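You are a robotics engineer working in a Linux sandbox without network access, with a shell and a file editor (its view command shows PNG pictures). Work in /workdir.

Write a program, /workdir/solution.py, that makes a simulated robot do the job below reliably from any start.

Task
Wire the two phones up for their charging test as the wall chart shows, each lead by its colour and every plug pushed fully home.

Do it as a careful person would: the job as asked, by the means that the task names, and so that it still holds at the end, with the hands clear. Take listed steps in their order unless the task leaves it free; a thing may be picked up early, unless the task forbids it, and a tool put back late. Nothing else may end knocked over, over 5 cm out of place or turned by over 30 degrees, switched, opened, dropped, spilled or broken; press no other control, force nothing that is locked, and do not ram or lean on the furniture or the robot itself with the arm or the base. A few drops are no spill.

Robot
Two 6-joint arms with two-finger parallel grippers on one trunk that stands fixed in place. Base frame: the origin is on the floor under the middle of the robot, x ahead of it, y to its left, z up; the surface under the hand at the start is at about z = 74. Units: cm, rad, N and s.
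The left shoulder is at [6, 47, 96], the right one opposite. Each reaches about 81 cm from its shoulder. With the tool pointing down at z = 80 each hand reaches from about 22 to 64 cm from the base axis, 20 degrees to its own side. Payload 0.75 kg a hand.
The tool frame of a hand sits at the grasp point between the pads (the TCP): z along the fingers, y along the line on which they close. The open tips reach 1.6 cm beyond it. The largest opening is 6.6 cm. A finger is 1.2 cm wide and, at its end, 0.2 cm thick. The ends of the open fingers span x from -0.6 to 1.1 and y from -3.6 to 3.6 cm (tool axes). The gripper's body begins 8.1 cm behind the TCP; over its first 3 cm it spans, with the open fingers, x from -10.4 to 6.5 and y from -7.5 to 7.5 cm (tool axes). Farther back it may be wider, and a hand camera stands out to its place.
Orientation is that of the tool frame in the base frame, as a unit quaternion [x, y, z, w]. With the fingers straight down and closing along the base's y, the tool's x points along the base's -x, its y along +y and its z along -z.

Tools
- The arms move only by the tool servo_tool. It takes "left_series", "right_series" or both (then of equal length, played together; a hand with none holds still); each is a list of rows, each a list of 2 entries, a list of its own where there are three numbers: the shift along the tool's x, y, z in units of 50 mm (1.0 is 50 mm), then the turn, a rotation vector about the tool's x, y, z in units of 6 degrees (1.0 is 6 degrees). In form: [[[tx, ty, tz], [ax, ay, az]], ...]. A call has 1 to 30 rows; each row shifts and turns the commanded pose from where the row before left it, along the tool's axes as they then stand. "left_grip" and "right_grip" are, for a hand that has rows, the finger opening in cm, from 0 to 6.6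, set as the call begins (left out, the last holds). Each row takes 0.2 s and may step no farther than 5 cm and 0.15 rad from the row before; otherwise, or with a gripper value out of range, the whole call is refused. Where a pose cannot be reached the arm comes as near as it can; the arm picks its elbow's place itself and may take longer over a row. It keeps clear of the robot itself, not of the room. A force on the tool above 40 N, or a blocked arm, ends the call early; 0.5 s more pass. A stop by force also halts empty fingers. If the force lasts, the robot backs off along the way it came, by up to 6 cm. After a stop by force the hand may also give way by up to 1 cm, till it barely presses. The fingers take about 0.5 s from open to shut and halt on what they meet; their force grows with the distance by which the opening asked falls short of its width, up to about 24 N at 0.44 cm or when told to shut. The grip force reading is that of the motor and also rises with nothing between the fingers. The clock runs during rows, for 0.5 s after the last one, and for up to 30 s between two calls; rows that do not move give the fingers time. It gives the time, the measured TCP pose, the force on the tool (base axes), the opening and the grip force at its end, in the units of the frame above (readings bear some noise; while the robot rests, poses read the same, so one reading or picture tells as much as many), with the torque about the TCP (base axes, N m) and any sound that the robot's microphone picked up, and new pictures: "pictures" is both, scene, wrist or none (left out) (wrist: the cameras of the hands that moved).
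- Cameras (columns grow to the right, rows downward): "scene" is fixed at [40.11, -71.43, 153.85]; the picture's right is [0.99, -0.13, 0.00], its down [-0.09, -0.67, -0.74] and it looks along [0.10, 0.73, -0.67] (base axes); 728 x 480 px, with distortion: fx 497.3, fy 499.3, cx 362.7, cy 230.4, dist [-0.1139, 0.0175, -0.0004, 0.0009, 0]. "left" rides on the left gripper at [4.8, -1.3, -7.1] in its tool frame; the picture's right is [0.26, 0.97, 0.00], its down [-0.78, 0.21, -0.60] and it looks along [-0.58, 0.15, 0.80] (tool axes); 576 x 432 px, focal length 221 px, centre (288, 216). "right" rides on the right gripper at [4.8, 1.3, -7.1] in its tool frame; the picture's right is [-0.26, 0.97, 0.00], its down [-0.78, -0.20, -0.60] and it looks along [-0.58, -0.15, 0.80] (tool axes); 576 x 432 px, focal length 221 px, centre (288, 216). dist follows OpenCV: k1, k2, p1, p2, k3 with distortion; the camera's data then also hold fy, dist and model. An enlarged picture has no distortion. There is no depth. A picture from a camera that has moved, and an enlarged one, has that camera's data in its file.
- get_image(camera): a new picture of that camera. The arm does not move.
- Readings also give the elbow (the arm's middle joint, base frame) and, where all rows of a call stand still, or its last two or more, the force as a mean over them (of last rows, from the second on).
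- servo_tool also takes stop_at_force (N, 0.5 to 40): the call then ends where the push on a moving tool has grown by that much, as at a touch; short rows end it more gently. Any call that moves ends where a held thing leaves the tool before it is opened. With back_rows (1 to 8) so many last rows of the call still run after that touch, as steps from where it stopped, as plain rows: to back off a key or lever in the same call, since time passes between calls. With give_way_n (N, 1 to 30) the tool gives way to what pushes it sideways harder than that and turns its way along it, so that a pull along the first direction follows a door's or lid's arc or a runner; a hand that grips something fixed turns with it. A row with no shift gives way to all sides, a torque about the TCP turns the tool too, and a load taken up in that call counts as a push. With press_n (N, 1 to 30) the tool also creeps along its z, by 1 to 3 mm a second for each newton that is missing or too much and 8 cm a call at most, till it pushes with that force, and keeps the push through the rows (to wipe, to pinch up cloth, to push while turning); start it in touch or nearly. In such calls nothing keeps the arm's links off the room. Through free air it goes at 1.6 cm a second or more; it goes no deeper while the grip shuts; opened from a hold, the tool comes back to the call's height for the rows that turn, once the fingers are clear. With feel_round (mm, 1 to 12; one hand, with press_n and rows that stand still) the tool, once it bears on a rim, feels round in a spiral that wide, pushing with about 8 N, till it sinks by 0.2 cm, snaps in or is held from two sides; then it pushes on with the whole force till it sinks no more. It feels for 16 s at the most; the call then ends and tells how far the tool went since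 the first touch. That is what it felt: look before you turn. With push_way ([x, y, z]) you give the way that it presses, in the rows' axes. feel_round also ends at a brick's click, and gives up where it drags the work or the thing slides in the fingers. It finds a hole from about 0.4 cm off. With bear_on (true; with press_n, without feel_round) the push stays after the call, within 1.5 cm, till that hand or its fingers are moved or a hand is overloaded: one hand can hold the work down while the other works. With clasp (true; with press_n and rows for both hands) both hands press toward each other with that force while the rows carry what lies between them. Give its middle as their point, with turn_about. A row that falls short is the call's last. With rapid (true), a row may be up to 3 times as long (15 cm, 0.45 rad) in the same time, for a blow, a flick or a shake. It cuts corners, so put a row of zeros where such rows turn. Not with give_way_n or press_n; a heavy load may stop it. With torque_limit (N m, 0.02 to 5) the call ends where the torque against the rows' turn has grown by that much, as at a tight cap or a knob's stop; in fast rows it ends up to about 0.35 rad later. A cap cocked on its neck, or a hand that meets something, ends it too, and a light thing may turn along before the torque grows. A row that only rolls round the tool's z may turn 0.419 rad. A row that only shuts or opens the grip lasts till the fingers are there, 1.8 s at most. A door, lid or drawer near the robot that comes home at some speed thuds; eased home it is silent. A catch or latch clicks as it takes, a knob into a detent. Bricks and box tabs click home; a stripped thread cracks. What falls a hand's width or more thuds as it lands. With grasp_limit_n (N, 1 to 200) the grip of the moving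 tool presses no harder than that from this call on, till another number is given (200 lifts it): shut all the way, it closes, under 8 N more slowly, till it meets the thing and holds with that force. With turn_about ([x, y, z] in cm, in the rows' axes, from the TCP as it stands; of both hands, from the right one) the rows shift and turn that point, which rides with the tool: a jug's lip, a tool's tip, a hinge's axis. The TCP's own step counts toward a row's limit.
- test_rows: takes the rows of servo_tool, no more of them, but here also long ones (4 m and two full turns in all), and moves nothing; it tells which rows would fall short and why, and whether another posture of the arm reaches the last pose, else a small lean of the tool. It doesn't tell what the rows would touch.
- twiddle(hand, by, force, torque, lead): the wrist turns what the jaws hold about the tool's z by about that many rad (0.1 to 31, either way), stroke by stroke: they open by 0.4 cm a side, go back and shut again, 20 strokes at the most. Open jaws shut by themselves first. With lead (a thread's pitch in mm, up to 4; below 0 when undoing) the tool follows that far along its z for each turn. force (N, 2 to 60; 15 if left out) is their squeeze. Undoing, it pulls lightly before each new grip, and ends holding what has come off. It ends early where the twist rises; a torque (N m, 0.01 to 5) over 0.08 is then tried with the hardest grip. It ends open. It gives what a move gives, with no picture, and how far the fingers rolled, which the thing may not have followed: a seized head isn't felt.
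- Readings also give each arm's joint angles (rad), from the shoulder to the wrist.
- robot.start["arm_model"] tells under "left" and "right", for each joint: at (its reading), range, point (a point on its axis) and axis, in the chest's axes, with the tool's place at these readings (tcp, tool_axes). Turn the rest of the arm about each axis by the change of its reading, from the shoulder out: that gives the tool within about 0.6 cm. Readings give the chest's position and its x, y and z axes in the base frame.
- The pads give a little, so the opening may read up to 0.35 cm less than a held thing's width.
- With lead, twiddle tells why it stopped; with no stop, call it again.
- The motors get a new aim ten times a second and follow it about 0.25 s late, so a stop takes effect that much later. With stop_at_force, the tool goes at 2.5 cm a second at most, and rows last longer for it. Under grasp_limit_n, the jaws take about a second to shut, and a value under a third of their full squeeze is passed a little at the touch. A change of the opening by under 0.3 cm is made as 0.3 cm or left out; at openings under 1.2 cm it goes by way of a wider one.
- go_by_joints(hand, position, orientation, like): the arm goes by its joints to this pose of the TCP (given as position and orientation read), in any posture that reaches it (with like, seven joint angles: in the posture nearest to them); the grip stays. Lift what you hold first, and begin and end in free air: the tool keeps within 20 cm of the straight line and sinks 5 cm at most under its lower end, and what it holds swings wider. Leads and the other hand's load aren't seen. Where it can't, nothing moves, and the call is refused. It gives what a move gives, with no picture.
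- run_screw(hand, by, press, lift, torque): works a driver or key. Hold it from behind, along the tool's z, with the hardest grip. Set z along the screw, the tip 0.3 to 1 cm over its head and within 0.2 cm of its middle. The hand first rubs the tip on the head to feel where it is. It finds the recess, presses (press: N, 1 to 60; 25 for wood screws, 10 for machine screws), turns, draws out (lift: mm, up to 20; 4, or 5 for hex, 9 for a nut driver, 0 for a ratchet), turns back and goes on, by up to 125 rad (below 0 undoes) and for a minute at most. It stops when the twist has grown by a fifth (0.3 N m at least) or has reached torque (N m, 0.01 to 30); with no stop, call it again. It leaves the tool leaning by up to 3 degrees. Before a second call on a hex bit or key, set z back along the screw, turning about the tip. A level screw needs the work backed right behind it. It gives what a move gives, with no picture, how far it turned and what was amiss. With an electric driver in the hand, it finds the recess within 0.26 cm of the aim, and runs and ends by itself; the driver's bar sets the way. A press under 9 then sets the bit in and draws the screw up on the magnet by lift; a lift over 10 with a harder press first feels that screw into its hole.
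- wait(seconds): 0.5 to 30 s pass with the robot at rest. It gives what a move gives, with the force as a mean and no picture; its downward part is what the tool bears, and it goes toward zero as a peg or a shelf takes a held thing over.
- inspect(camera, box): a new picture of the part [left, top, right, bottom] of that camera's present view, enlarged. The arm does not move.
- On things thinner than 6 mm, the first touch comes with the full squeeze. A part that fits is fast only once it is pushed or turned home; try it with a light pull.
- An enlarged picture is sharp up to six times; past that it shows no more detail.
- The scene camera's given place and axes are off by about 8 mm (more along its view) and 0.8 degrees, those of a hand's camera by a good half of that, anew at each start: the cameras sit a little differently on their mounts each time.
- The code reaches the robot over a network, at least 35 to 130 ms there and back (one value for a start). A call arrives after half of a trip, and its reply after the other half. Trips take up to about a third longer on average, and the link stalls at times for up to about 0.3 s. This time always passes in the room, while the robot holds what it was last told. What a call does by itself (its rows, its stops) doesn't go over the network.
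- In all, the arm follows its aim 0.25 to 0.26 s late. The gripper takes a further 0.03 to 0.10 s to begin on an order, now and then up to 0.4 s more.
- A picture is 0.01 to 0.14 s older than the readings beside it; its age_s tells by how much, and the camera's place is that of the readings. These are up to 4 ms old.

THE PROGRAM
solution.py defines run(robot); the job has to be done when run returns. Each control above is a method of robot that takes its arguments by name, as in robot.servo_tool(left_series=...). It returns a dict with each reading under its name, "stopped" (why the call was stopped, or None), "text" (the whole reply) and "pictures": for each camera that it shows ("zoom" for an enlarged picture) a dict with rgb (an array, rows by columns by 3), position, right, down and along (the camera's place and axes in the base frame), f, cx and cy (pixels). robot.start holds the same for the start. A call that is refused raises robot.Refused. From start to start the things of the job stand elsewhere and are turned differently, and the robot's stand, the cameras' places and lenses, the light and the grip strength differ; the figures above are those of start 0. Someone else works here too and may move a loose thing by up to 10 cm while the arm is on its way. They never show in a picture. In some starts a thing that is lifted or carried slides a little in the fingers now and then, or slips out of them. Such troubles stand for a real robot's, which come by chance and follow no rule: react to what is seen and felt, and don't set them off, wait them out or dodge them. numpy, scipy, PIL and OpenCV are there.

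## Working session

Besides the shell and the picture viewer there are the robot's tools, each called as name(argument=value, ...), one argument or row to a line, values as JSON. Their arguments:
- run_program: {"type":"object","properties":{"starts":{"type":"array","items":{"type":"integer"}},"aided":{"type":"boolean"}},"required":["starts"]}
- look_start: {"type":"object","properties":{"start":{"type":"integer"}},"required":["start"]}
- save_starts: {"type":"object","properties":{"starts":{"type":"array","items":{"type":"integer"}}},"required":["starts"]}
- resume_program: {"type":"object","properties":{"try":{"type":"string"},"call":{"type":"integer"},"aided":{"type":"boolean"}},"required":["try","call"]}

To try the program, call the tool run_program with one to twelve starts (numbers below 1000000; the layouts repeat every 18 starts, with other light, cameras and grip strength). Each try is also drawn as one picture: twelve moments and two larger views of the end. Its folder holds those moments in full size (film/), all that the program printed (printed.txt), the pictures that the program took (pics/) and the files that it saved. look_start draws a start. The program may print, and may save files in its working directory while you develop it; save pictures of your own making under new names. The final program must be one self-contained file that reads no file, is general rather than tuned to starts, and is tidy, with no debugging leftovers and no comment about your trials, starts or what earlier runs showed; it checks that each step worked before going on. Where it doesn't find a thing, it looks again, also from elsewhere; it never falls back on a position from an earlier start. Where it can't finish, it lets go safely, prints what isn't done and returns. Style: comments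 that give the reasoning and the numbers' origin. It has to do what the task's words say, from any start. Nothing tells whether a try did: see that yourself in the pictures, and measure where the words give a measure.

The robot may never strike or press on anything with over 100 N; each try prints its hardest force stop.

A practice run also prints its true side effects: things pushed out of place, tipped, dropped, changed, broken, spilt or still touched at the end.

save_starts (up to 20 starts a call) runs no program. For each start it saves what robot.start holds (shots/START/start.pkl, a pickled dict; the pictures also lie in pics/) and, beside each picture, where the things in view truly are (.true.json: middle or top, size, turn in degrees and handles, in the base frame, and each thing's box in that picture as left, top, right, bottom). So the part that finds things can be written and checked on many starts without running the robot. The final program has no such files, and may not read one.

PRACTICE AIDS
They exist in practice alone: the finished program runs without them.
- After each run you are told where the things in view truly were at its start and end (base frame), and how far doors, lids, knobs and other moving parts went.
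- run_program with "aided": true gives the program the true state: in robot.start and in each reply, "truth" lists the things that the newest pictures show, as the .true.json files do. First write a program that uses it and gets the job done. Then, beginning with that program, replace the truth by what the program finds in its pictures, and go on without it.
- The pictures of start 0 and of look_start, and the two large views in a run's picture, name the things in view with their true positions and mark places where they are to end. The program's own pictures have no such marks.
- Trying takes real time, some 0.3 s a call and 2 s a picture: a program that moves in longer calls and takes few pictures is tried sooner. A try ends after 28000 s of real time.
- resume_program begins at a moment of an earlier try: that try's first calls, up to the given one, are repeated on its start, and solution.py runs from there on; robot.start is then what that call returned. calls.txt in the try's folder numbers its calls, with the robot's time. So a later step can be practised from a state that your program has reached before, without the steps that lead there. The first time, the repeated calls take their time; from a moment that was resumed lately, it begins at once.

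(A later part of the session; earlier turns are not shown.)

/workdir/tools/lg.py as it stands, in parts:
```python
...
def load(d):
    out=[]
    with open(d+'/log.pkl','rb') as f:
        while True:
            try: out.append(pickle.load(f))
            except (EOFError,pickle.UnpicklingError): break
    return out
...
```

```bash
cd /workdir && wc -c runs/046_*/printed.txt | tail -13; cat > tools/seat46.py <<'EOF'
import numpy as np
# device: (x, y, turn); plugs in the order supply-, supply+, meter-, meter+, OUT A, OUT B, white phone, blue phone
D={
5400:((60.4,25.3,-92),(58.0,5.5,-90),None,[(49.9,28.7),(49.7,22.7),(50.0,13.0),(50.0,8.5),(49.6,2.6),(49.7,-2.0),(52.3,-12.3),(52.4,-23.3)]),
5401:((62.1,24.9,-83),(59.7,4.8,-94),(62.2,-19.0,-85),[(51.2,26.6),(51.9,20.7),(52.1,12.8),(51.8,8.3),(51.2,2.5),(50.9,-2.2),(52.9,-14.4),(53.9,-25.3)]),
5402:((63.8,11.0,-77),(58.0,-9.5,-90),(61.3,-33.0,-98),[(52.8,11.5),(54.1,5.7),(50.0,-2.0),(50.0,-6.5),(49.7,-12.3),(49.7,-17.0),(53.2,-26.3),(51.7,-37.1)]),
5403:((61.8,30.6,-83),(60.5,9.2,-88),(58.5,-14.9,-86),[(50.9,32.2),(51.6,26.3),(52.2,16.4),(52.4,11.9),(52.3,6.1),(52.4,1.4),(49.3,-10.0),(50.0,-21.0)]),
5404:((60.8,31.3,-83),(59.8,11.3,-86),(64.6,-13.2,-85),[(49.9,33.1),(50.6,27.1),(51.3,18.3),(51.6,13.8),(51.6,8.0),(52.0,3.3),None,(56.2,-19.4)]),
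5405:((66.0,31.8,-72),(58.0,10.5,-90),(58.1,-13.3,-91),[(55.0,31.4),(56.9,25.7),(50.0,18.0),(50.0,13.5),(49.7,7.7),(49.7,3.0),(49.3,-7.7),(49.2,-18.7)]),
5406:((67.1,19.1,-93),(58.0,0.5,-90),(57.7,-25.0,-90),[(56.7,22.8),(56.4,16.7),(50.0,8.0),(50.0,3.5),(49.7,-2.3),(49.7,-7.0),(48.8,-19.5),(48.7,-30.5)]),
5407:((60.5,14.4,-92),(58.1,-4.5,-87),(57.5,-29.4,-92),[(50.0,17.9),(49.8,11.9),(49.6,2.6),(49.9,-1.9),(49.9,-7.8),(50.2,-12.5),(48.8,-23.7),(48.4,-34.6)]),
5408:((66.7,25.0,-82),(62.0,5.1,-85),(61.8,-19.2,-95),[(55.8,26.5),(56.7,20.5),(53.3,11.8),(53.7,7.3),(54.0,1.5),(54.4,-3.2),(53.3,-13.1),(52.5,-24.0)]),
5409:((66.7,31.6,-79),(59.2,11.1,-89),(65.4,-14.3,-94),[(55.7,32.5),(56.9,26.6),(51.1,18.4),(51.2,13.9),(51.0,8.1),(51.0,3.4),(56.9,-8.2),(56.1,-19.1)]),
5410:((65.6,9.9,-81),(60.6,-10.0,-90),(65.0,-34.0,-99),[(54.7,11.3),(55.6,5.4),(52.6,-2.5),(52.6,-7.0),(52.3,-12.9),(52.3,-17.5),(57.0,-27.3),(55.3,-38.1)]),
5411:((60.6,22.0,-70),(57.5,-0.8,-87),(61.4,-24.5,-89),[(49.6,21.1),(51.7,15.5),(49.1,6.2),(49.3,1.7),(49.4,-4.1),(49.7,-8.8),(52.4,-19.1),(52.5,-30.0)]),
}
def table(D):
  for s,(a,b,c,P) in D.items():
    out=[]
    for dev,p in zip((a,a,b,b,b,b,c,c),P):
        if dev is None or p is None: out.append('     --      '); continue
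        t=np.radians(dev[2]+90); d=np.subtract(p,dev[:2])
        out.append('%6.2f/%5.1f '%(d@(np.cos(t),np.sin(t)),d@(-np.sin(t),np.cos(t))))
    print(s,''.join(out))
if __name__=='__main__': table(D)
EOF
python3 tools/seat46.py
```

```text
0 runs/046_start5400/printed.txt
0 runs/046_start5401/printed.txt
0 runs/046_start5402/printed.txt
0 runs/046_start5403/printed.txt
0 runs/046_start5404/printed.txt
0 runs/046_start5405/printed.txt
0 runs/046_start5406/printed.txt
0 runs/046_start5407/printed.txt
0 runs/046_start5408/printed.txt
0 runs/046_start5409/printed.txt
0 runs/046_start5410/printed.txt
0 runs/046_start5411/printed.txt
0 total
5400 -10.61/  3.0 -10.60/ -3.0  -8.00/  7.5  -8.00/  3.0  -8.40/ -2.9  -8.30/ -7.5      --           --      
5401 -10.61/  3.0 -10.64/ -2.9  -8.14/  7.5  -8.12/  2.9  -8.32/ -2.9  -8.29/ -7.6  -8.86/  5.4  -8.82/ -5.6 
5402 -10.61/  3.0 -10.64/ -3.0  -8.00/  7.5  -8.00/  3.0  -8.30/ -2.8  -8.30/ -7.5  -8.95/  5.5  -8.94/ -5.4 
5403 -10.62/  2.9 -10.65/ -3.0  -8.04/  7.5  -8.00/  3.0  -8.30/ -2.8  -8.37/ -7.5  -8.84/  5.5  -8.90/ -5.5 
5404 -10.60/  3.1 -10.64/ -2.9  -7.99/  7.6  -8.01/  3.1  -8.41/ -2.7  -8.34/ -7.4      --       -8.91/ -5.4 
5405 -10.59/  3.0 -10.54/ -3.0  -8.00/  7.5  -8.00/  3.0  -8.30/ -2.8  -8.30/ -7.5  -8.90/  5.4  -8.80/ -5.6 
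5406 -10.58/  3.2 -10.56/ -3.0  -8.00/  7.5  -8.00/  3.0  -8.30/ -2.8  -8.30/ -7.5  -8.90/  5.5  -9.00/ -5.5 
5407 -10.62/  3.1 -10.61/ -2.9  -8.12/  7.5  -8.05/  3.0  -8.36/ -2.9  -8.31/ -7.6  -8.89/  5.4  -8.91/ -5.5 
5408 -10.59/  3.0 -10.53/ -3.1  -8.08/  7.4  -8.08/  2.9  -8.28/ -2.9  -8.29/ -7.6  -9.00/  5.3  -8.85/ -5.6 
5409 -10.63/  3.0 -10.57/ -3.0  -7.97/  7.4  -7.95/  2.9  -8.25/ -2.9  -8.33/ -7.6  -8.90/  5.5  -8.94/ -5.4 
5410 -10.55/  3.1 -10.58/ -2.9  -8.00/  7.5  -8.00/  3.0  -8.30/ -2.9  -8.30/ -7.5  -8.95/  5.4  -8.94/ -5.6 
5411 -10.64/  2.9 -10.59/ -3.1  -8.02/  7.4  -8.06/  2.9  -8.26/ -2.9  -8.21/ -7.6  -8.90/  5.6  -8.99/ -5.3 
```

View /workdir/runs/046_start5404/film.png

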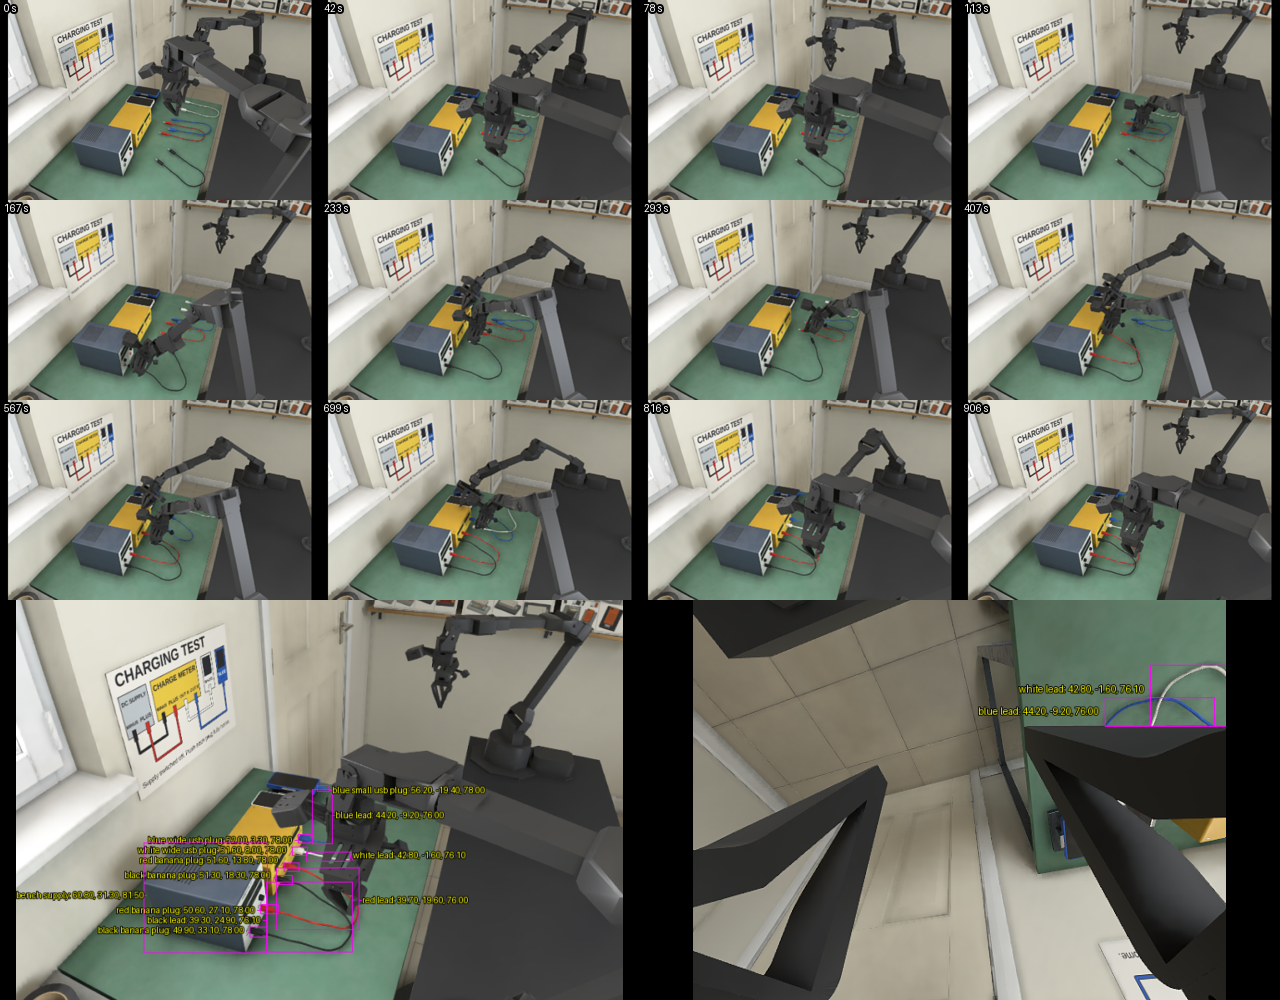

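View /workdir/runs/046_start5409/film.png

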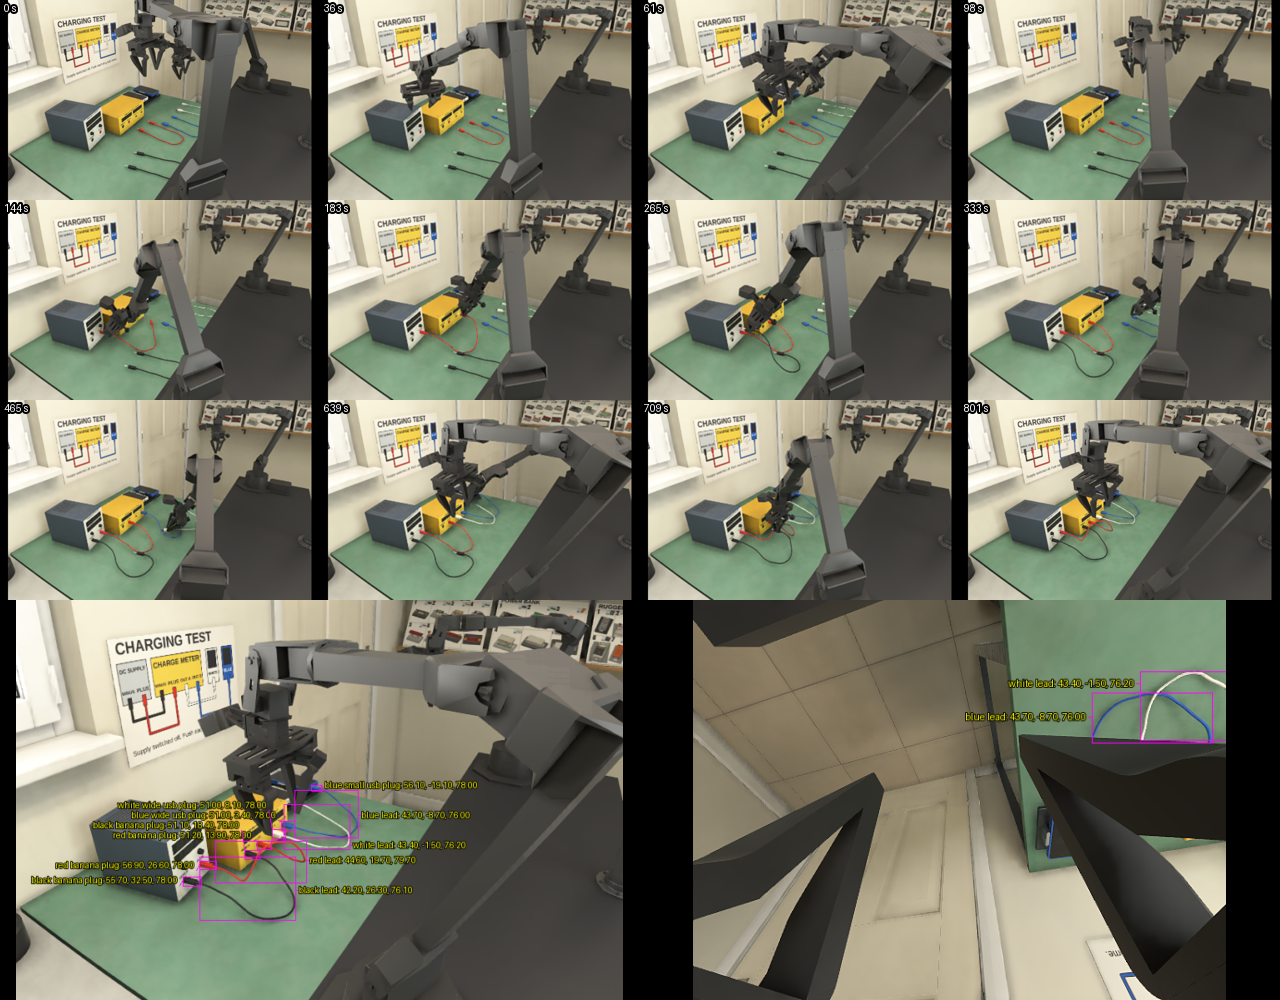

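```bash
cd /workdir && tail -45 runs/046_start5404/calls.txt | awk '{printf "%s:%s ", $1,$4}'; echo; ls runs/046_start5404/pics | tail -40 | tr '\n' ' '; echo; ls runs/046_start5409/pics | tail -40 | tr '\n' ' '; ls runs/046_start5409
```

```text
526:inspect 527:servo_tool 528:inspect 529:servo_tool 530:servo_tool 531:servo_tool 532:servo_tool 533:servo_tool 534:servo_tool 535:servo_tool 536:servo_tool 537:servo_tool 538:inspect 539:inspect 540:servo_tool 541:servo_tool 542:inspect 543:inspect 544:servo_tool 545:servo_tool 546:servo_tool 547:inspect 548:inspect 549:servo_tool 550:servo_tool 551:inspect 552:inspect 553:servo_tool 554:servo_tool 555:inspect 556:inspect 557:servo_tool 558:servo_tool 559:inspect 560:inspect 561:servo_tool 562:servo_tool 563:inspect 564:inspect 565:servo_tool 566:servo_tool 567:inspect 568:inspect 569:servo_tool 570:servo_tool 
575_zoom.json 575_zoom.png 577_zoom.json 577_zoom.png 579_zoom.json 579_zoom.png 581_zoom.json 581_zoom.png 592_zoom.json 592_zoom.png 593_zoom.json 593_zoom.png 596_zoom.json 596_zoom.png 597_zoom.json 597_zoom.png 601_zoom.json 601_zoom.png 602_zoom.json 602_zoom.png 605_zoom.json 605_zoom.png 606_zoom.json 606_zoom.png 609_zoom.json 609_zoom.png 610_zoom.json 610_zoom.png 613_zoom.json 613_zoom.png 614_zoom.json 614_zoom.png 617_zoom.json 617_zoom.png 618_zoom.json 618_zoom.png 621_zoom.json 621_zoom.png 622_zoom.json 622_zoom.png 
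512_zoom.json 512_zoom.png 514_zoom.json 514_zoom.png 516_zoom.json 516_zoom.png 518_zoom.json 518_zoom.png 532_zoom.json 532_zoom.png 533_zoom.json 533_zoom.png 536_zoom.json 536_zoom.png 537_zoom.json 537_zoom.png 540_zoom.json 540_zoom.png 541_zoom.json 541_zoom.png 544_zoom.json 544_zoom.png 545_zoom.json 545_zoom.png 548_zoom.json 548_zoom.png 549_zoom.json 549_zoom.png 552_zoom.json 552_zoom.png 553_zoom.json 553_zoom.png 558_zoom.json 558_zoom.png 559_zoom.json 559_zoom.png 562_zoom.json 562_zoom.png 563_zoom.json 563_zoom.png calls.txt
film
film.png
pics
printed.txt
solution.py
```

```bash
cd /workdir && python3 - <<'EOF'
import cv2,glob,numpy as np
rows=[]
for s in (5404,5409):
    fs=sorted(glob.glob(f'runs/046_start{s}/pics/*_zoom.png'),key=lambda f:int(f.split('/')[-1].split('_')[0]))[-16:][1::2]
    ims=[cv2.resize(cv2.imread(f),(400,300)) for f in fs]
    for im,f in zip(ims,fs): cv2.putText(im,f'{s} '+f.split('/')[-1][:3],(5,20),0,0.6,(0,255,255),2)
    rows+= [np.hstack(ims[:4]),np.hstack(ims[4:])]
cv2.imwrite('view/a.png',np.vstack(rows))
EOF
```

```text
(no output)
```

View /workdir/view/a.png

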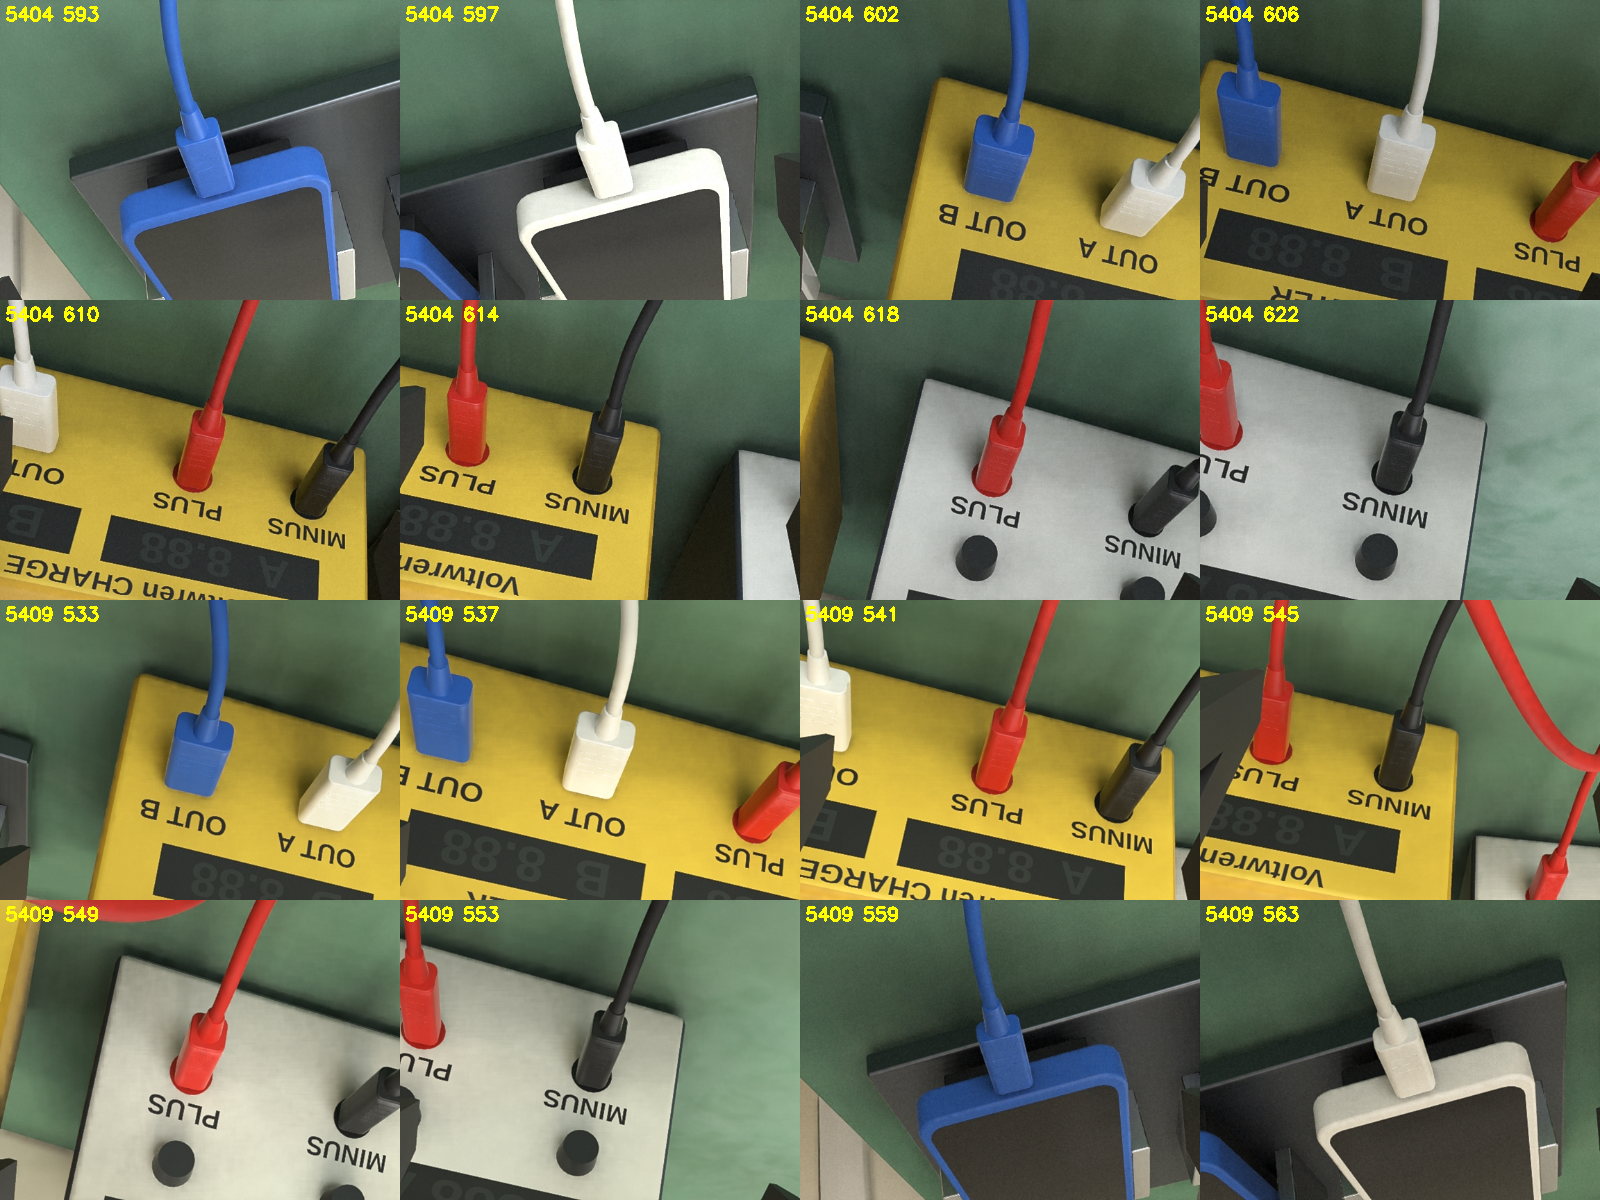

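run_program(
  starts=[5412,5413,5414,5415,5416,5417,7202,7203,7207,7210,7214,7216],
  aided=false,
)

```text
start 5412: the program ran to its end; ended at 1623 s after 1311 calls; force stops 0; side effects: none; picture: runs/047_start5412/film.png
truly, at the start (base frame, cm): red lead middle [33.3, 0.8, 74.3]; red banana plug middle [45.8, 1.4, 74.5], turned -106.0 degrees; red banana plug middle [43.6, -6.3, 74.5], turned -106.0 degrees; black lead middle [30.2, 15.2, 74.3]; black banana plug middle [42.6, 13.4, 74.5], turned -117.0 degrees; black banana plug middle [38.9, 6.3, 74.5], turned -117.0 degrees; blue lead middle [34.3, -22.0, 74.2]; blue wide usb plug middle [43.5, -14.2, 74.5], turned -69.0 degrees; blue small usb plug middle [46.4, -21.6, 74.4], turned -69.0 degrees; white lead middle [32.0, -38.4, 74.2]; white wide usb plug middle [42.8, -32.9, 74.5], turned -82.0 degrees; white small usb plug middle [43.9, -40.8, 74.4], turned -82.0 degrees; charge meter middle [57.7, -8.6, 78.8], turned -88.0 degrees; bench supply middle [61.3, 13.0, 81.5], turned -79.0 degrees
truly, at the end (base frame, cm): red lead middle [33.3, 0.8, 74.3]; red banana plug middle [45.8, 1.4, 74.5], turned -106.0 degrees; red banana plug middle [43.6, -6.3, 74.5], turned -106.0 degrees; black lead middle [30.2, 15.2, 74.3]; black banana plug middle [42.6, 13.4, 74.5], turned -117.0 degrees; black banana plug middle [38.9, 6.3, 74.5], turned -117.0 degrees; blue lead middle [42.6, -29.1, 76.0]; blue wide usb plug middle [49.7, -16.4, 78.0], turned -87.0 degrees; blue small usb plug middle [54.8, -39.3, 78.0], turned -86.0 degrees; white lead middle [41.1, -21.1, 76.1]; white wide usb plug middle [49.5, -11.8, 78.0], turned -87.0 degrees; white small usb plug middle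 [53.8, -28.4, 78.1], turned -85.0 degrees
Not done: red banana plug into meter PLUS: the plug is not to be seen.
Not done: red banana plug into supply PLUS: the plug is not to be seen.
Not done: black banana plug into supply MINUS: the socket cannot be reached with the plug.
Not done: black banana plug into meter MINUS: the socket cannot be reached with the plug.

start 5413: the program ran to its end; ended at 797 s after 511 calls; force stops 0; side effects: none; picture: runs/047_start5413/film.png
truly, at the start (base frame, cm): red lead middle [31.0, -2.3, 74.3]; red banana plug middle [42.2, 3.4, 74.5], turned -82.0 degrees; red banana plug middle [43.2, -4.4, 74.5], turned -80.0 degrees; black lead middle [31.0, 24.7, 74.3]; black banana plug middle [42.8, 28.7, 74.5], turned -90.0 degrees; black banana plug middle [42.8, 20.7, 74.5], turned -90.0 degrees; blue lead middle [27.5, -11.9, 74.3]; blue wide usb plug middle [38.3, -3.9, 74.5], turned -62.0 degrees; blue small usb plug middle [38.0, -12.1, 74.4], turned -68.0 degrees; white lead middle [30.3, -25.1, 74.2]; white wide usb plug middle [42.4, -25.8, 74.5], turned -113.0 degrees; white small usb plug middle [39.3, -33.2, 74.4], turned -113.0 degrees; phone holder middle [56.7, -23.3, 76.3], turned -91.0 degrees; charge meter middle [58.0, 0.5, 78.8], turned -90.0 degrees; bench supply middle [65.9, 19.6, 81.5], turned -86.0 degrees
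truly, at the end (base frame, cm): red lead middle [41.6, 11.2, 76.0]; red banana plug middle [55.6, 15.8, 78.0], turned -86.0 degrees; red banana plug middle [50.0, 3.5, 78.0], turned -90.0 degrees; black lead middle [41.4, 16.1, 76.0]; black banana plug middle [55.1, 21.8, 78.0], turned -86.0 degrees; black banana plug middle [50.0, 8.0, 78.0], turned -90.0 degrees; blue lead middle [38.5, -17.3, 76.0]; blue wide usb plug middle [49.6, -7.0, 78.0], turned -89.0 degrees; blue small usb plug middle [47.6, -28.6, 78.0], turned -93.0 degrees; white lead middle [38.0, -8.7, 76.1]; white wide usb plug middle [49.7, -2.3, 78.0], turned -90.0 degrees; white small usb plug middle [47.8, -17.6, 78.0], turned -91.0 degrees; phone holder middle [56.7, -23.3, 76.3], turned -91.0 degrees

start 5414: the program ran to its end; ended at 933 s after 579 calls; force stops 0; side effects: none; picture: runs/047_start5414/film.png
truly, at the start (base frame, cm): red lead middle [37.8, 15.5, 74.3]; red banana plug middle [49.5, 19.8, 74.5], turned -88.0 degrees; red banana plug middle [49.7, 11.8, 74.5], turned -88.0 degrees; black lead middle [28.7, 23.4, 74.2]; black banana plug middle [41.2, 24.3, 74.5], turned -104.0 degrees; black banana plug middle [39.0, 16.7, 74.6], turned -103.0 degrees; blue lead middle [32.1, 2.6, 74.2]; blue wide usb plug middle [43.5, 6.5, 74.5], turned -90.0 degrees; blue small usb plug middle [43.5, -1.5, 74.4], turned -90.0 degrees; white lead middle [34.5, -13.7, 74.2]; white wide usb plug middle [46.2, -10.8, 74.5], turned -95.0 degrees; white small usb plug middle [45.5, -18.8, 74.4], turned -95.0 degrees; phone holder middle [61.2, -13.9, 76.3], turned -91.0 degrees; bench supply middle [67.5, 30.3, 81.5], turned -91.0 degrees; charge meter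 middle [62.7, 11.8, 78.8], turned -86.0 degrees
truly, at the end (base frame, cm): red lead middle [44.6, 19.7, 77.8]; red banana plug middle [56.9, 27.5, 78.0], turned -91.0 degrees; red banana plug middle [54.4, 14.1, 78.0], turned -86.0 degrees; black lead middle [44.4, 27.0, 76.1]; black banana plug middle [57.0, 33.5, 78.0], turned -91.0 degrees; black banana plug middle [54.1, 18.6, 78.0], turned -86.0 degrees; blue lead middle [43.6, -7.3, 76.0]; blue wide usb plug middle [54.9, 3.7, 78.0], turned -85.0 degrees; blue small usb plug middle [52.2, -19.3, 78.0], turned -92.0 degrees; white lead middle [42.8, 1.1, 76.0]; white wide usb plug middle [54.5, 8.3, 78.0], turned -85.0 degrees; white small usb plug middle [52.3, -8.3, 78.0], turned -90.0 degrees

start 5415: the program ran to its end; ended at 919 s after 582 calls; force stops 0; side effects: none; picture: runs/047_start5415/film.png
truly, at the start (base frame, cm): red lead middle [33.8, -12.0, 74.3]; red banana plug middle [42.3, -2.9, 74.5], turned -62.0 degrees; red banana plug middle [46.1, -9.9, 74.5], turned -62.0 degrees; black lead middle [33.0, 3.5, 74.3]; black banana plug middle [41.7, 12.4, 74.5], turned -63.0 degrees; black banana plug middle [45.4, 5.3, 74.5], turned -63.0 degrees; blue lead middle [28.7, -24.7, 74.2]; blue wide usb plug middle [38.7, -18.0, 74.5], turned -76.0 degrees; blue small usb plug middle [40.7, -25.8, 74.4], turned -76.0 degrees; white lead middle [26.2, -43.9, 74.2]; white wide usb plug middle [33.4, -34.2, 74.5], turned -56.0 degrees; white small usb plug middle [37.9, -40.8, 74.4], turned -56.0 degrees; phone holder middle [57.4, -32.8, 76.3], turned -92.0 degrees; charge meter middle [58.0, -9.5, 78.8], turned -90.0 degrees; bench supply middle [68.0, 9.1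, 81.5], turned -92.0 degrees
truly, at the end (base frame, cm): red lead middle [42.7, 2.3, 76.3]; red banana plug middle [57.2, 6.5, 78.0], turned -92.0 degrees; red banana plug middle [50.0, -6.5, 78.0], turned -90.0 degrees; black lead middle [43.0, 7.4, 76.0]; black banana plug middle [57.5, 12.5, 78.0], turned -92.0 degrees; black banana plug middle [50.0, -2.0, 78.0], turned -90.0 degrees; blue lead middle [38.7, -26.9, 76.0]; blue wide usb plug middle [49.7, -17.0, 78.0], turned -90.0 degrees; blue small usb plug middle [48.2, -37.9, 78.0], turned -95.0 degrees; white lead middle [38.3, -18.7, 76.1]; white wide usb plug middle [49.7, -12.3, 78.0], turned -90.0 degrees; white small usb plug middle [48.7, -27.0, 78.0], turned -92.0 degrees; phone holder middle [57.4, -32.8, 76.3], turned -92.0 degrees

start 5416: the program ran to its end; ended at 881 s after 547 calls; force stops 0; side effects: none; picture: runs/047_start5416/film.png
truly, at the start (base frame, cm): red lead middle [29.9, 0.9, 74.4]; red banana plug middle [36.8, 10.1, 74.5], turned -63.0 degrees; red banana plug middle [43.3, 3.5, 74.5], turned -63.0 degrees; black lead middle [30.2, 22.8, 74.3]; black banana plug middle [41.4, 28.3, 74.5], turned -82.0 degrees; black banana plug middle [42.5, 20.4, 74.5], turned -82.0 degrees; blue lead middle [26.6, -3.0, 74.3]; blue wide usb plug middle [38.7, -4.1, 74.6], turned -112.0 degrees; blue small usb plug middle [35.3, -11.2, 74.4], turned -114.0 degrees; white lead middle [34.5, -20.6, 74.2]; white wide usb plug middle [46.6, -20.7, 74.5], turned -110.0 degrees; white small usb plug middle [43.9, -28.2, 74.4], turned -110.0 degrees; charge meter middle [58.0, 0.7, 78.8], turned -100.0 degrees; bench supply middle [60.9, 20.6, 81.5], turned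 -89.0 degrees
truly, at the end (base frame, cm): red lead middle [39.0, 11.8, 76.1]; red banana plug middle [50.4, 17.4, 78.0], turned -89.0 degrees; red banana plug middle [50.7, 5.0, 78.0], turned -100.0 degrees; black lead middle [39.4, 16.5, 76.3]; black banana plug middle [50.3, 23.4, 78.0], turned -89.0 degrees; black banana plug middle [51.5, 9.5, 78.0], turned -100.0 degrees; blue lead middle [40.6, -16.6, 75.9]; blue wide usb plug middle [48.5, -5.3, 78.0], turned -99.0 degrees; blue small usb plug middle [52.3, -28.3, 78.0], turned -100.0 degrees; white lead middle [41.0, -9.2, 76.1]; white wide usb plug middle [49.3, -0.6, 78.0], turned -100.0 degrees; white small usb plug middle [53.7, -17.5, 78.0], turned -96.0 degrees; bench supply middle [60.9, 20.6, 81.5], turned -89.0 degrees

start 5417: the program ran to its end; ended at 851 s after 538 calls; force stops 0; side effects: none; picture: runs/047_start5417/film.png
truly, at the start (base frame, cm): red lead middle [34.5, 1.5, 74.3]; red banana plug middle [46.4, 5.3, 74.5], turned -91.0 degrees; red banana plug middle [46.3, -2.7, 74.5], turned -91.0 degrees; black lead middle [34.2, 27.6, 74.3]; black banana plug middle [46.7, 26.7, 74.5], turned -113.0 degrees; black banana plug middle [43.6, 19.3, 74.5], turned -113.0 degrees; blue lead middle [34.1, -8.4, 74.4]; blue wide usb plug middle [46.0, -6.1, 74.5], turned -101.0 degrees; blue small usb plug middle [44.4, -13.9, 74.4], turned -101.0 degrees; white lead middle [25.6, -13.5, 74.2]; white wide usb plug middle [37.6, -12.0, 74.5], turned -102.0 degrees; white small usb plug middle [36.0, -19.8, 74.4], turned -102.0 degrees; phone holder middle [55.9, -22.9, 76.3], turned -89.0 degrees; charge meter middle [58.0, 0.5, 78.8], turned -90.0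 degrees; bench supply middle [61.8, 18.7, 81.5], turned -89.0 degrees
truly, at the end (base frame, cm): red lead middle [39.1, 9.9, 76.0]; red banana plug middle [51.3, 15.4, 78.0], turned -89.0 degrees; red banana plug middle [50.0, 3.5, 78.0], turned -90.0 degrees; black lead middle [39.1, 14.9, 76.1]; black banana plug middle [51.1, 21.5, 78.0], turned -89.0 degrees; black banana plug middle [50.0, 8.0, 78.0], turned -90.0 degrees; blue lead middle [39.0, -15.4, 75.9]; blue wide usb plug middle [49.7, -7.0, 78.0], turned -90.0 degrees; blue small usb plug middle [47.1, -28.5, 78.0], turned -91.0 degrees; white lead middle [38.0, -10.5, 75.9]; white wide usb plug middle [49.6, -2.3, 78.0], turned -89.0 degrees; white small usb plug middle [46.9, -17.6, 78.1], turned -89.0 degrees; phone holder middle [56.0, -22.9, 76.3], turned -89.0 degrees

start 7202: the program ran to its end; ended at 904 s after 568 calls; force stops 0; side effects: none; picture: runs/047_start7202/film.png
truly, at the start (base frame, cm): red lead middle [29.6, 0.0, 74.3]; red banana plug middle [41.8, -2.6, 74.5], turned -121.0 degrees; red banana plug middle [37.7, -9.5, 74.5], turned -121.0 degrees; black lead middle [34.0, 10.6, 74.3]; black banana plug middle [46.4, 11.9, 74.5], turned -103.0 degrees; black banana plug middle [44.7, 4.1, 74.5], turned -103.0 degrees; blue lead middle [27.1, -17.4, 74.2]; blue wide usb plug middle [39.0, -15.1, 74.5], turned -98.0 degrees; blue small usb plug middle [37.8, -23.0, 74.4], turned -98.0 degrees; white lead middle [30.0, -33.2, 74.2]; white wide usb plug middle [41.6, -29.6, 74.5], turned -92.0 degrees; white small usb plug middle [41.3, -37.6, 74.4], turned -92.0 degrees; charge meter middle [58.0, -9.5, 78.8], turned -90.0 degrees;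 bench supply middle [63.8, 11.0, 81.5], turned -77.0 degrees; phone holder middle [61.3, -33.0, 76.3], turned -98.0 degrees
truly, at the end (base frame, cm): red lead middle [40.7, 0.4, 76.3]; red banana plug middle [54.1, 5.7, 78.0], turned -77.0 degrees; red banana plug middle [50.0, -6.5, 78.0], turned -90.0 degrees; black lead middle [40.1, 4.9, 76.0]; black banana plug middle [52.8, 11.6, 78.0], turned -77.0 degrees; black banana plug middle [50.0, -2.0, 78.0], turned -90.0 degrees; blue lead middle [40.3, -27.1, 76.0]; blue wide usb plug middle [49.7, -17.0, 78.0], turned -89.0 degrees; blue small usb plug middle [51.7, -37.1, 78.0], turned -99.0 degrees; white lead middle [40.6, -19.7, 76.2]; white wide usb plug middle [49.7, -12.3, 78.0], turned -90.0 degrees; white small usb plug middle [53.2, -26.2, 78.1], turned -99.0 degrees; phone holder middle [61.3, -33.0, 76.3], turned -98.0 degrees

start 7203: the program ran to its end; ended at 803 s after 518 calls; force stops 0; side effects: none; picture: runs/047_start7203/film.png
truly, at the start (base frame, cm): red lead middle [32.9, 20.5, 74.3]; red banana plug middle [45.3, 21.3, 74.5], turned -105.0 degrees; red banana plug middle [43.2, 13.6, 74.5], turned -105.0 degrees; black lead middle [26.1, 30.7, 74.3]; black banana plug middle [38.0, 34.4, 74.5], turned -91.0 degrees; black banana plug middle [37.8, 26.4, 74.5], turned -91.0 degrees; blue lead middle [31.0, -5.9, 74.2]; blue wide usb plug middle [42.4, -1.9, 74.5], turned -90.0 degrees; blue small usb plug middle [42.4, -9.9, 74.4], turned -90.0 degrees; white lead middle [28.3, -17.2, 74.2]; white wide usb plug middle [40.0, -14.4, 74.5], turned -96.0 degrees; white small usb plug middle [39.2, -22.4, 74.4], turned -96.0 degrees; bench supply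 middle [61.8, 30.6, 81.5], turned -83.0 degrees; charge meter middle [60.5, 9.2, 78.8], turned -88.0 degrees; phone holder middle [58.5, -14.9, 76.3], turned -86.0 degrees
truly, at the end (base frame, cm): red lead middle [40.6, 18.2, 76.0]; red banana plug middle [51.6, 26.3, 78.0], turned -83.0 degrees; red banana plug middle [52.3, 11.9, 78.0], turned -88.0 degrees; black lead middle [40.3, 23.3, 76.1]; black banana plug middle [50.9, 32.2, 78.0], turned -83.0 degrees; black banana plug middle [52.2, 16.4, 78.0], turned -88.0 degrees; blue lead middle [41.2, -9.5, 76.0]; blue wide usb plug middle [52.4, 1.3, 78.0], turned -88.0 degrees; blue small usb plug middle [49.9, -21.0, 78.0], turned -88.0 degrees; white lead middle [40.3, -0.5, 75.9]; white wide usb plug middle [52.3, 6.1, 78.0], turned -88.0 degrees; white small usb plug middle [49.3, -10.0, 78.0], turned -86.0 degrees; bench supply middle [61.8, 30.6, 81.5], turned -83.0 degrees

start 7207: the program ran to its end; ended at 823 s after 548 calls; force stops 0; side effects: none; picture: runs/047_start7207/film.png
truly, at the start (base frame, cm): red lead middle [32.0, -6.8, 74.3]; red banana plug middle [43.3, -1.9, 74.5], turned -90.0 degrees; red banana plug middle [44.3, -9.8, 74.5], turned -85.0 degrees; black lead middle [30.2, 11.9, 74.3]; black banana plug middle [42.4, 14.3, 74.5], turned -98.0 degrees; black banana plug middle [41.4, 6.4, 74.5], turned -98.0 degrees; blue lead middle [25.8, -8.0, 74.3]; blue wide usb plug middle [38.1, -7.2, 74.5], turned -106.0 degrees; blue small usb plug middle [35.6, -14.7, 74.4], turned -102.0 degrees; white lead middle [30.9, -25.2, 74.2]; white wide usb plug middle [42.9, -23.6, 74.5], turned -102.0 degrees; white small usb plug middle [41.2,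 -31.5, 74.4], turned -102.0 degrees; bench supply middle [60.5, 14.4, 81.5], turned -92.0 degrees; charge meter middle [58.1, -4.5, 78.8], turned -87.0 degrees; phone holder middle [57.5, -29.4, 76.3], turned -92.0 degrees
truly, at the end (base frame, cm): red lead middle [38.4, 4.7, 76.3]; red banana plug middle [49.8, 11.9, 78.0], turned -92.0 degrees; red banana plug middle [49.9, -1.9, 78.0], turned -87.0 degrees; black lead middle [38.6, 10.5, 76.0]; black banana plug middle [50.0, 17.9, 78.0], turned -92.0 degrees; black banana plug middle [49.6, 2.6, 78.0], turned -87.0 degrees; blue lead middle [39.1, -23.2, 76.0]; blue wide usb plug middle [50.2, -12.5, 78.0], turned -86.0 degrees; blue small usb plug middle [48.4, -34.6, 78.0], turned -94.0 degrees; white lead middle [38.5, -15.0, 76.1]; white wide usb plug middle [49.9, -7.8, 78.0], turned -86.0 degrees; white small usb plug middle [48.7, -23.7, 78.0], turned -91.0 degrees; phone holder middle [57.5, -29.4, 76.3], turned -92.0 degrees

start 7210: the program ran to its end; ended at 901 s after 557 calls; force stops 0; side effects: none; picture: runs/047_start7210/film.png
truly, at the start (base frame, cm): red lead middle [33.1, -4.9, 74.4]; red banana plug middle [45.0, -1.0, 74.5], turned -88.0 degrees; red banana plug middle [44.9, -9.0, 74.5], turned -91.0 degrees; black lead middle [31.9, 3.2, 74.4]; black banana plug middle [39.6, 13.0, 74.5], turned -55.0 degrees; black banana plug middle [43.9, 6.2, 74.5], turned -59.0 degrees; blue lead middle [39.6, -24.8, 74.2]; blue wide usb plug middle [49.6, -18.1, 74.5], turned -76.0 degrees; blue small usb plug middle [51.6, -25.8, 74.4], turned -76.0 degrees; white lead middle [37.1, -40.4, 74.2]; white wide usb plug middle [46.1, -32.3, 74.5], turned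 -67.0 degrees; white small usb plug middle [49.2, -39.6, 74.4], turned -67.0 degrees; charge meter middle [60.6, -10.0, 78.8], turned -90.0 degrees; bench supply middle [65.6, 9.9, 81.5], turned -81.0 degrees; phone holder middle [65.0, -34.0, 76.3], turned -99.0 degrees
truly, at the end (base frame, cm): red lead middle [42.7, -0.1, 76.3]; red banana plug middle [55.6, 5.4, 78.0], turned -82.0 degrees; red banana plug middle [52.6, -7.0, 78.0], turned -90.0 degrees; black lead middle [42.4, 3.4, 76.0]; black banana plug middle [54.7, 11.3, 78.0], turned -81.0 degrees; black banana plug middle [52.6, -2.5, 78.0], turned -90.0 degrees; blue lead middle [43.5, -28.0, 76.0]; blue wide usb plug middle [52.3, -17.5, 78.0], turned -90.0 degrees; blue small usb plug middle [55.3, -38.1, 78.0], turned -100.0 degrees; white lead middle [43.9, -21.1, 76.2]; white wide usb plug middle [52.3, -12.9, 78.0], turned -88.0 degrees; white small usb plug middle [57.0, -27.3, 78.0], turned -99.0 degrees

start 7214: the program ran to its end; ended at 1005 s after 612 calls; force stops 0; side effects: none; picture: runs/047_start7214/film.png
truly, at the start (base frame, cm): red lead middle [37.8, 15.5, 74.3]; red banana plug middle [49.5, 19.9, 74.5], turned -88.0 degrees; red banana plug middle [49.7, 11.9, 74.5], turned -88.0 degrees; black lead middle [28.6, 23.4, 74.2]; black banana plug middle [41.2, 24.3, 74.5], turned -104.0 degrees; black banana plug middle [39.0, 16.7, 74.6], turned -103.0 degrees; blue lead middle [32.1, 2.6, 74.2]; blue wide usb plug middle [43.5, 6.6, 74.5], turned -90.0 degrees; blue small usb plug middle [43.5, -1.4, 74.4], turned -90.0 degrees; white lead middle [34.5, -13.7, 74.2]; white wide usb plug middle [46.2, -10.8, 74.5], turned -95.0 degrees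; white small usb plug middle [45.5, -18.7, 74.4], turned -95.0 degrees; charge meter middle [62.6, 11.8, 78.8], turned -86.0 degrees; bench supply middle [67.5, 30.4, 81.5], turned -91.0 degrees
truly, at the end (base frame, cm): red lead middle [44.6, 19.8, 77.9]; red banana plug middle [56.9, 27.6, 78.0], turned -91.0 degrees; red banana plug middle [54.4, 14.2, 78.0], turned -86.0 degrees; black lead middle [44.3, 27.0, 76.0]; black banana plug middle [56.9, 33.6, 78.0], turned -91.0 degrees; black banana plug middle [54.1, 18.7, 78.0], turned -86.0 degrees; blue lead middle [43.7, -7.1, 75.9]; blue wide usb plug middle [54.9, 3.7, 78.0], turned -85.0 degrees; blue small usb plug middle [52.2, -19.3, 78.0], turned -90.0 degrees; white lead middle [42.9, 1.3, 76.0]; white wide usb plug middle [54.5, 8.4, 78.0], turned -86.0 degrees; white small usb plug middle [52.3, -8.3, 78.0], turned -91.0 degrees

start 7216: the program ran to its end; ended at 894 s after 549 calls; force stops 0; side effects: none; picture: runs/047_start7216/film.png
truly, at the start (base frame, cm): red lead middle [29.9, 0.9, 74.4]; red banana plug middle [36.8, 10.1, 74.5], turned -63.0 degrees; red banana plug middle [43.3, 3.5, 74.5], turned -63.0 degrees; black lead middle [30.2, 22.8, 74.3]; black banana plug middle [41.4, 28.3, 74.5], turned -82.0 degrees; black banana plug middle [42.4, 20.4, 74.5], turned -82.0 degrees; blue lead middle [26.6, -3.0, 74.3]; blue wide usb plug middle [38.7, -4.1, 74.6], turned -112.0 degrees; blue small usb plug middle [35.3, -11.2, 74.4], turned -114.0 degrees; white lead middle [34.5, -20.6, 74.2]; white wide usb plug middle [46.6, -20.7, 74.5], turned -110.0 degrees; white small usb plug middle [43.9, -28.2, 74.4], turned -110.0 degrees; charge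 meter middle [58.0, 0.7, 78.8], turned -100.0 degrees; bench supply middle [60.9, 20.6, 81.5], turned -89.0 degrees
truly, at the end (base frame, cm): red lead middle [39.0, 11.8, 76.1]; red banana plug middle [50.4, 17.5, 78.0], turned -89.0 degrees; red banana plug middle [50.7, 5.1, 78.0], turned -100.0 degrees; black lead middle [39.4, 16.5, 76.2]; black banana plug middle [50.3, 23.5, 78.0], turned -89.0 degrees; black banana plug middle [51.5, 9.5, 78.0], turned -100.0 degrees; blue lead middle [40.6, -16.7, 75.9]; blue wide usb plug middle [48.5, -5.3, 78.0], turned -98.0 degrees; blue small usb plug middle [52.3, -28.3, 78.0], turned -99.0 degrees; white lead middle [41.0, -9.0, 76.1]; white wide usb plug middle [49.3, -0.6, 78.0], turned -100.0 degrees; white small usb plug middle [53.7, -17.5, 78.0], turned -97.0 degrees; bench supply middle [60.9, 20.6, 81.5], turned -89.0 degrees
```

```bash
cd /workdir && cat > tools/setb.py <<'EOF'
"""Setbacks of a final-build try: each is followed by a fresh survey picture (camera at z 101, x 29)."""
import glob,json,sys,os,numpy as np
for d in sorted(glob.glob(f'runs/{int(sys.argv[1]):03d}_*')):
    fs=sorted(glob.glob(d+'/pics/*.json'),key=lambda f:int(os.path.basename(f).split('_')[0]))
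    out=[];started=False
    for f in fs:
        n,c=os.path.basename(f)[:-5].split('_')[:2]
        if c not in('left','right'): continue
        j=json.load(open(f)); 
        if 'position' not in j: continue
        p=j['position']
        if p[2]>107 and int(n)>10: started=True
        if started and 96<p[2]<106 and p[0]<34: out.append(f'{n}{c[0]}')
    print(d[-4:],out)
EOF
python3 tools/setb.py 46; cat runs/046_start5400/pics/$(ls runs/046_start5400/pics | grep 'left.json' | sed -n 3p)
```

```text
5400 []
5401 []
5402 ['562r', '565l']
5403 []
5404 ['198l', '202r']
5405 []
5406 []
5407 []
5408 []
5409 ['473l', '477r']
5410 ['186r', '189l']
5411 []
{"position": [33.64, 12.45, 94.3], "right": [0.1695, 0.9682, -0.1837], "down": [0.2338, 0.1416, 0.9619], "along": [0.9574, -0.2061, -0.2024], "f": 221.1, "cx": 288.0, "cy": 216.0, "age_s": 0.096}
```

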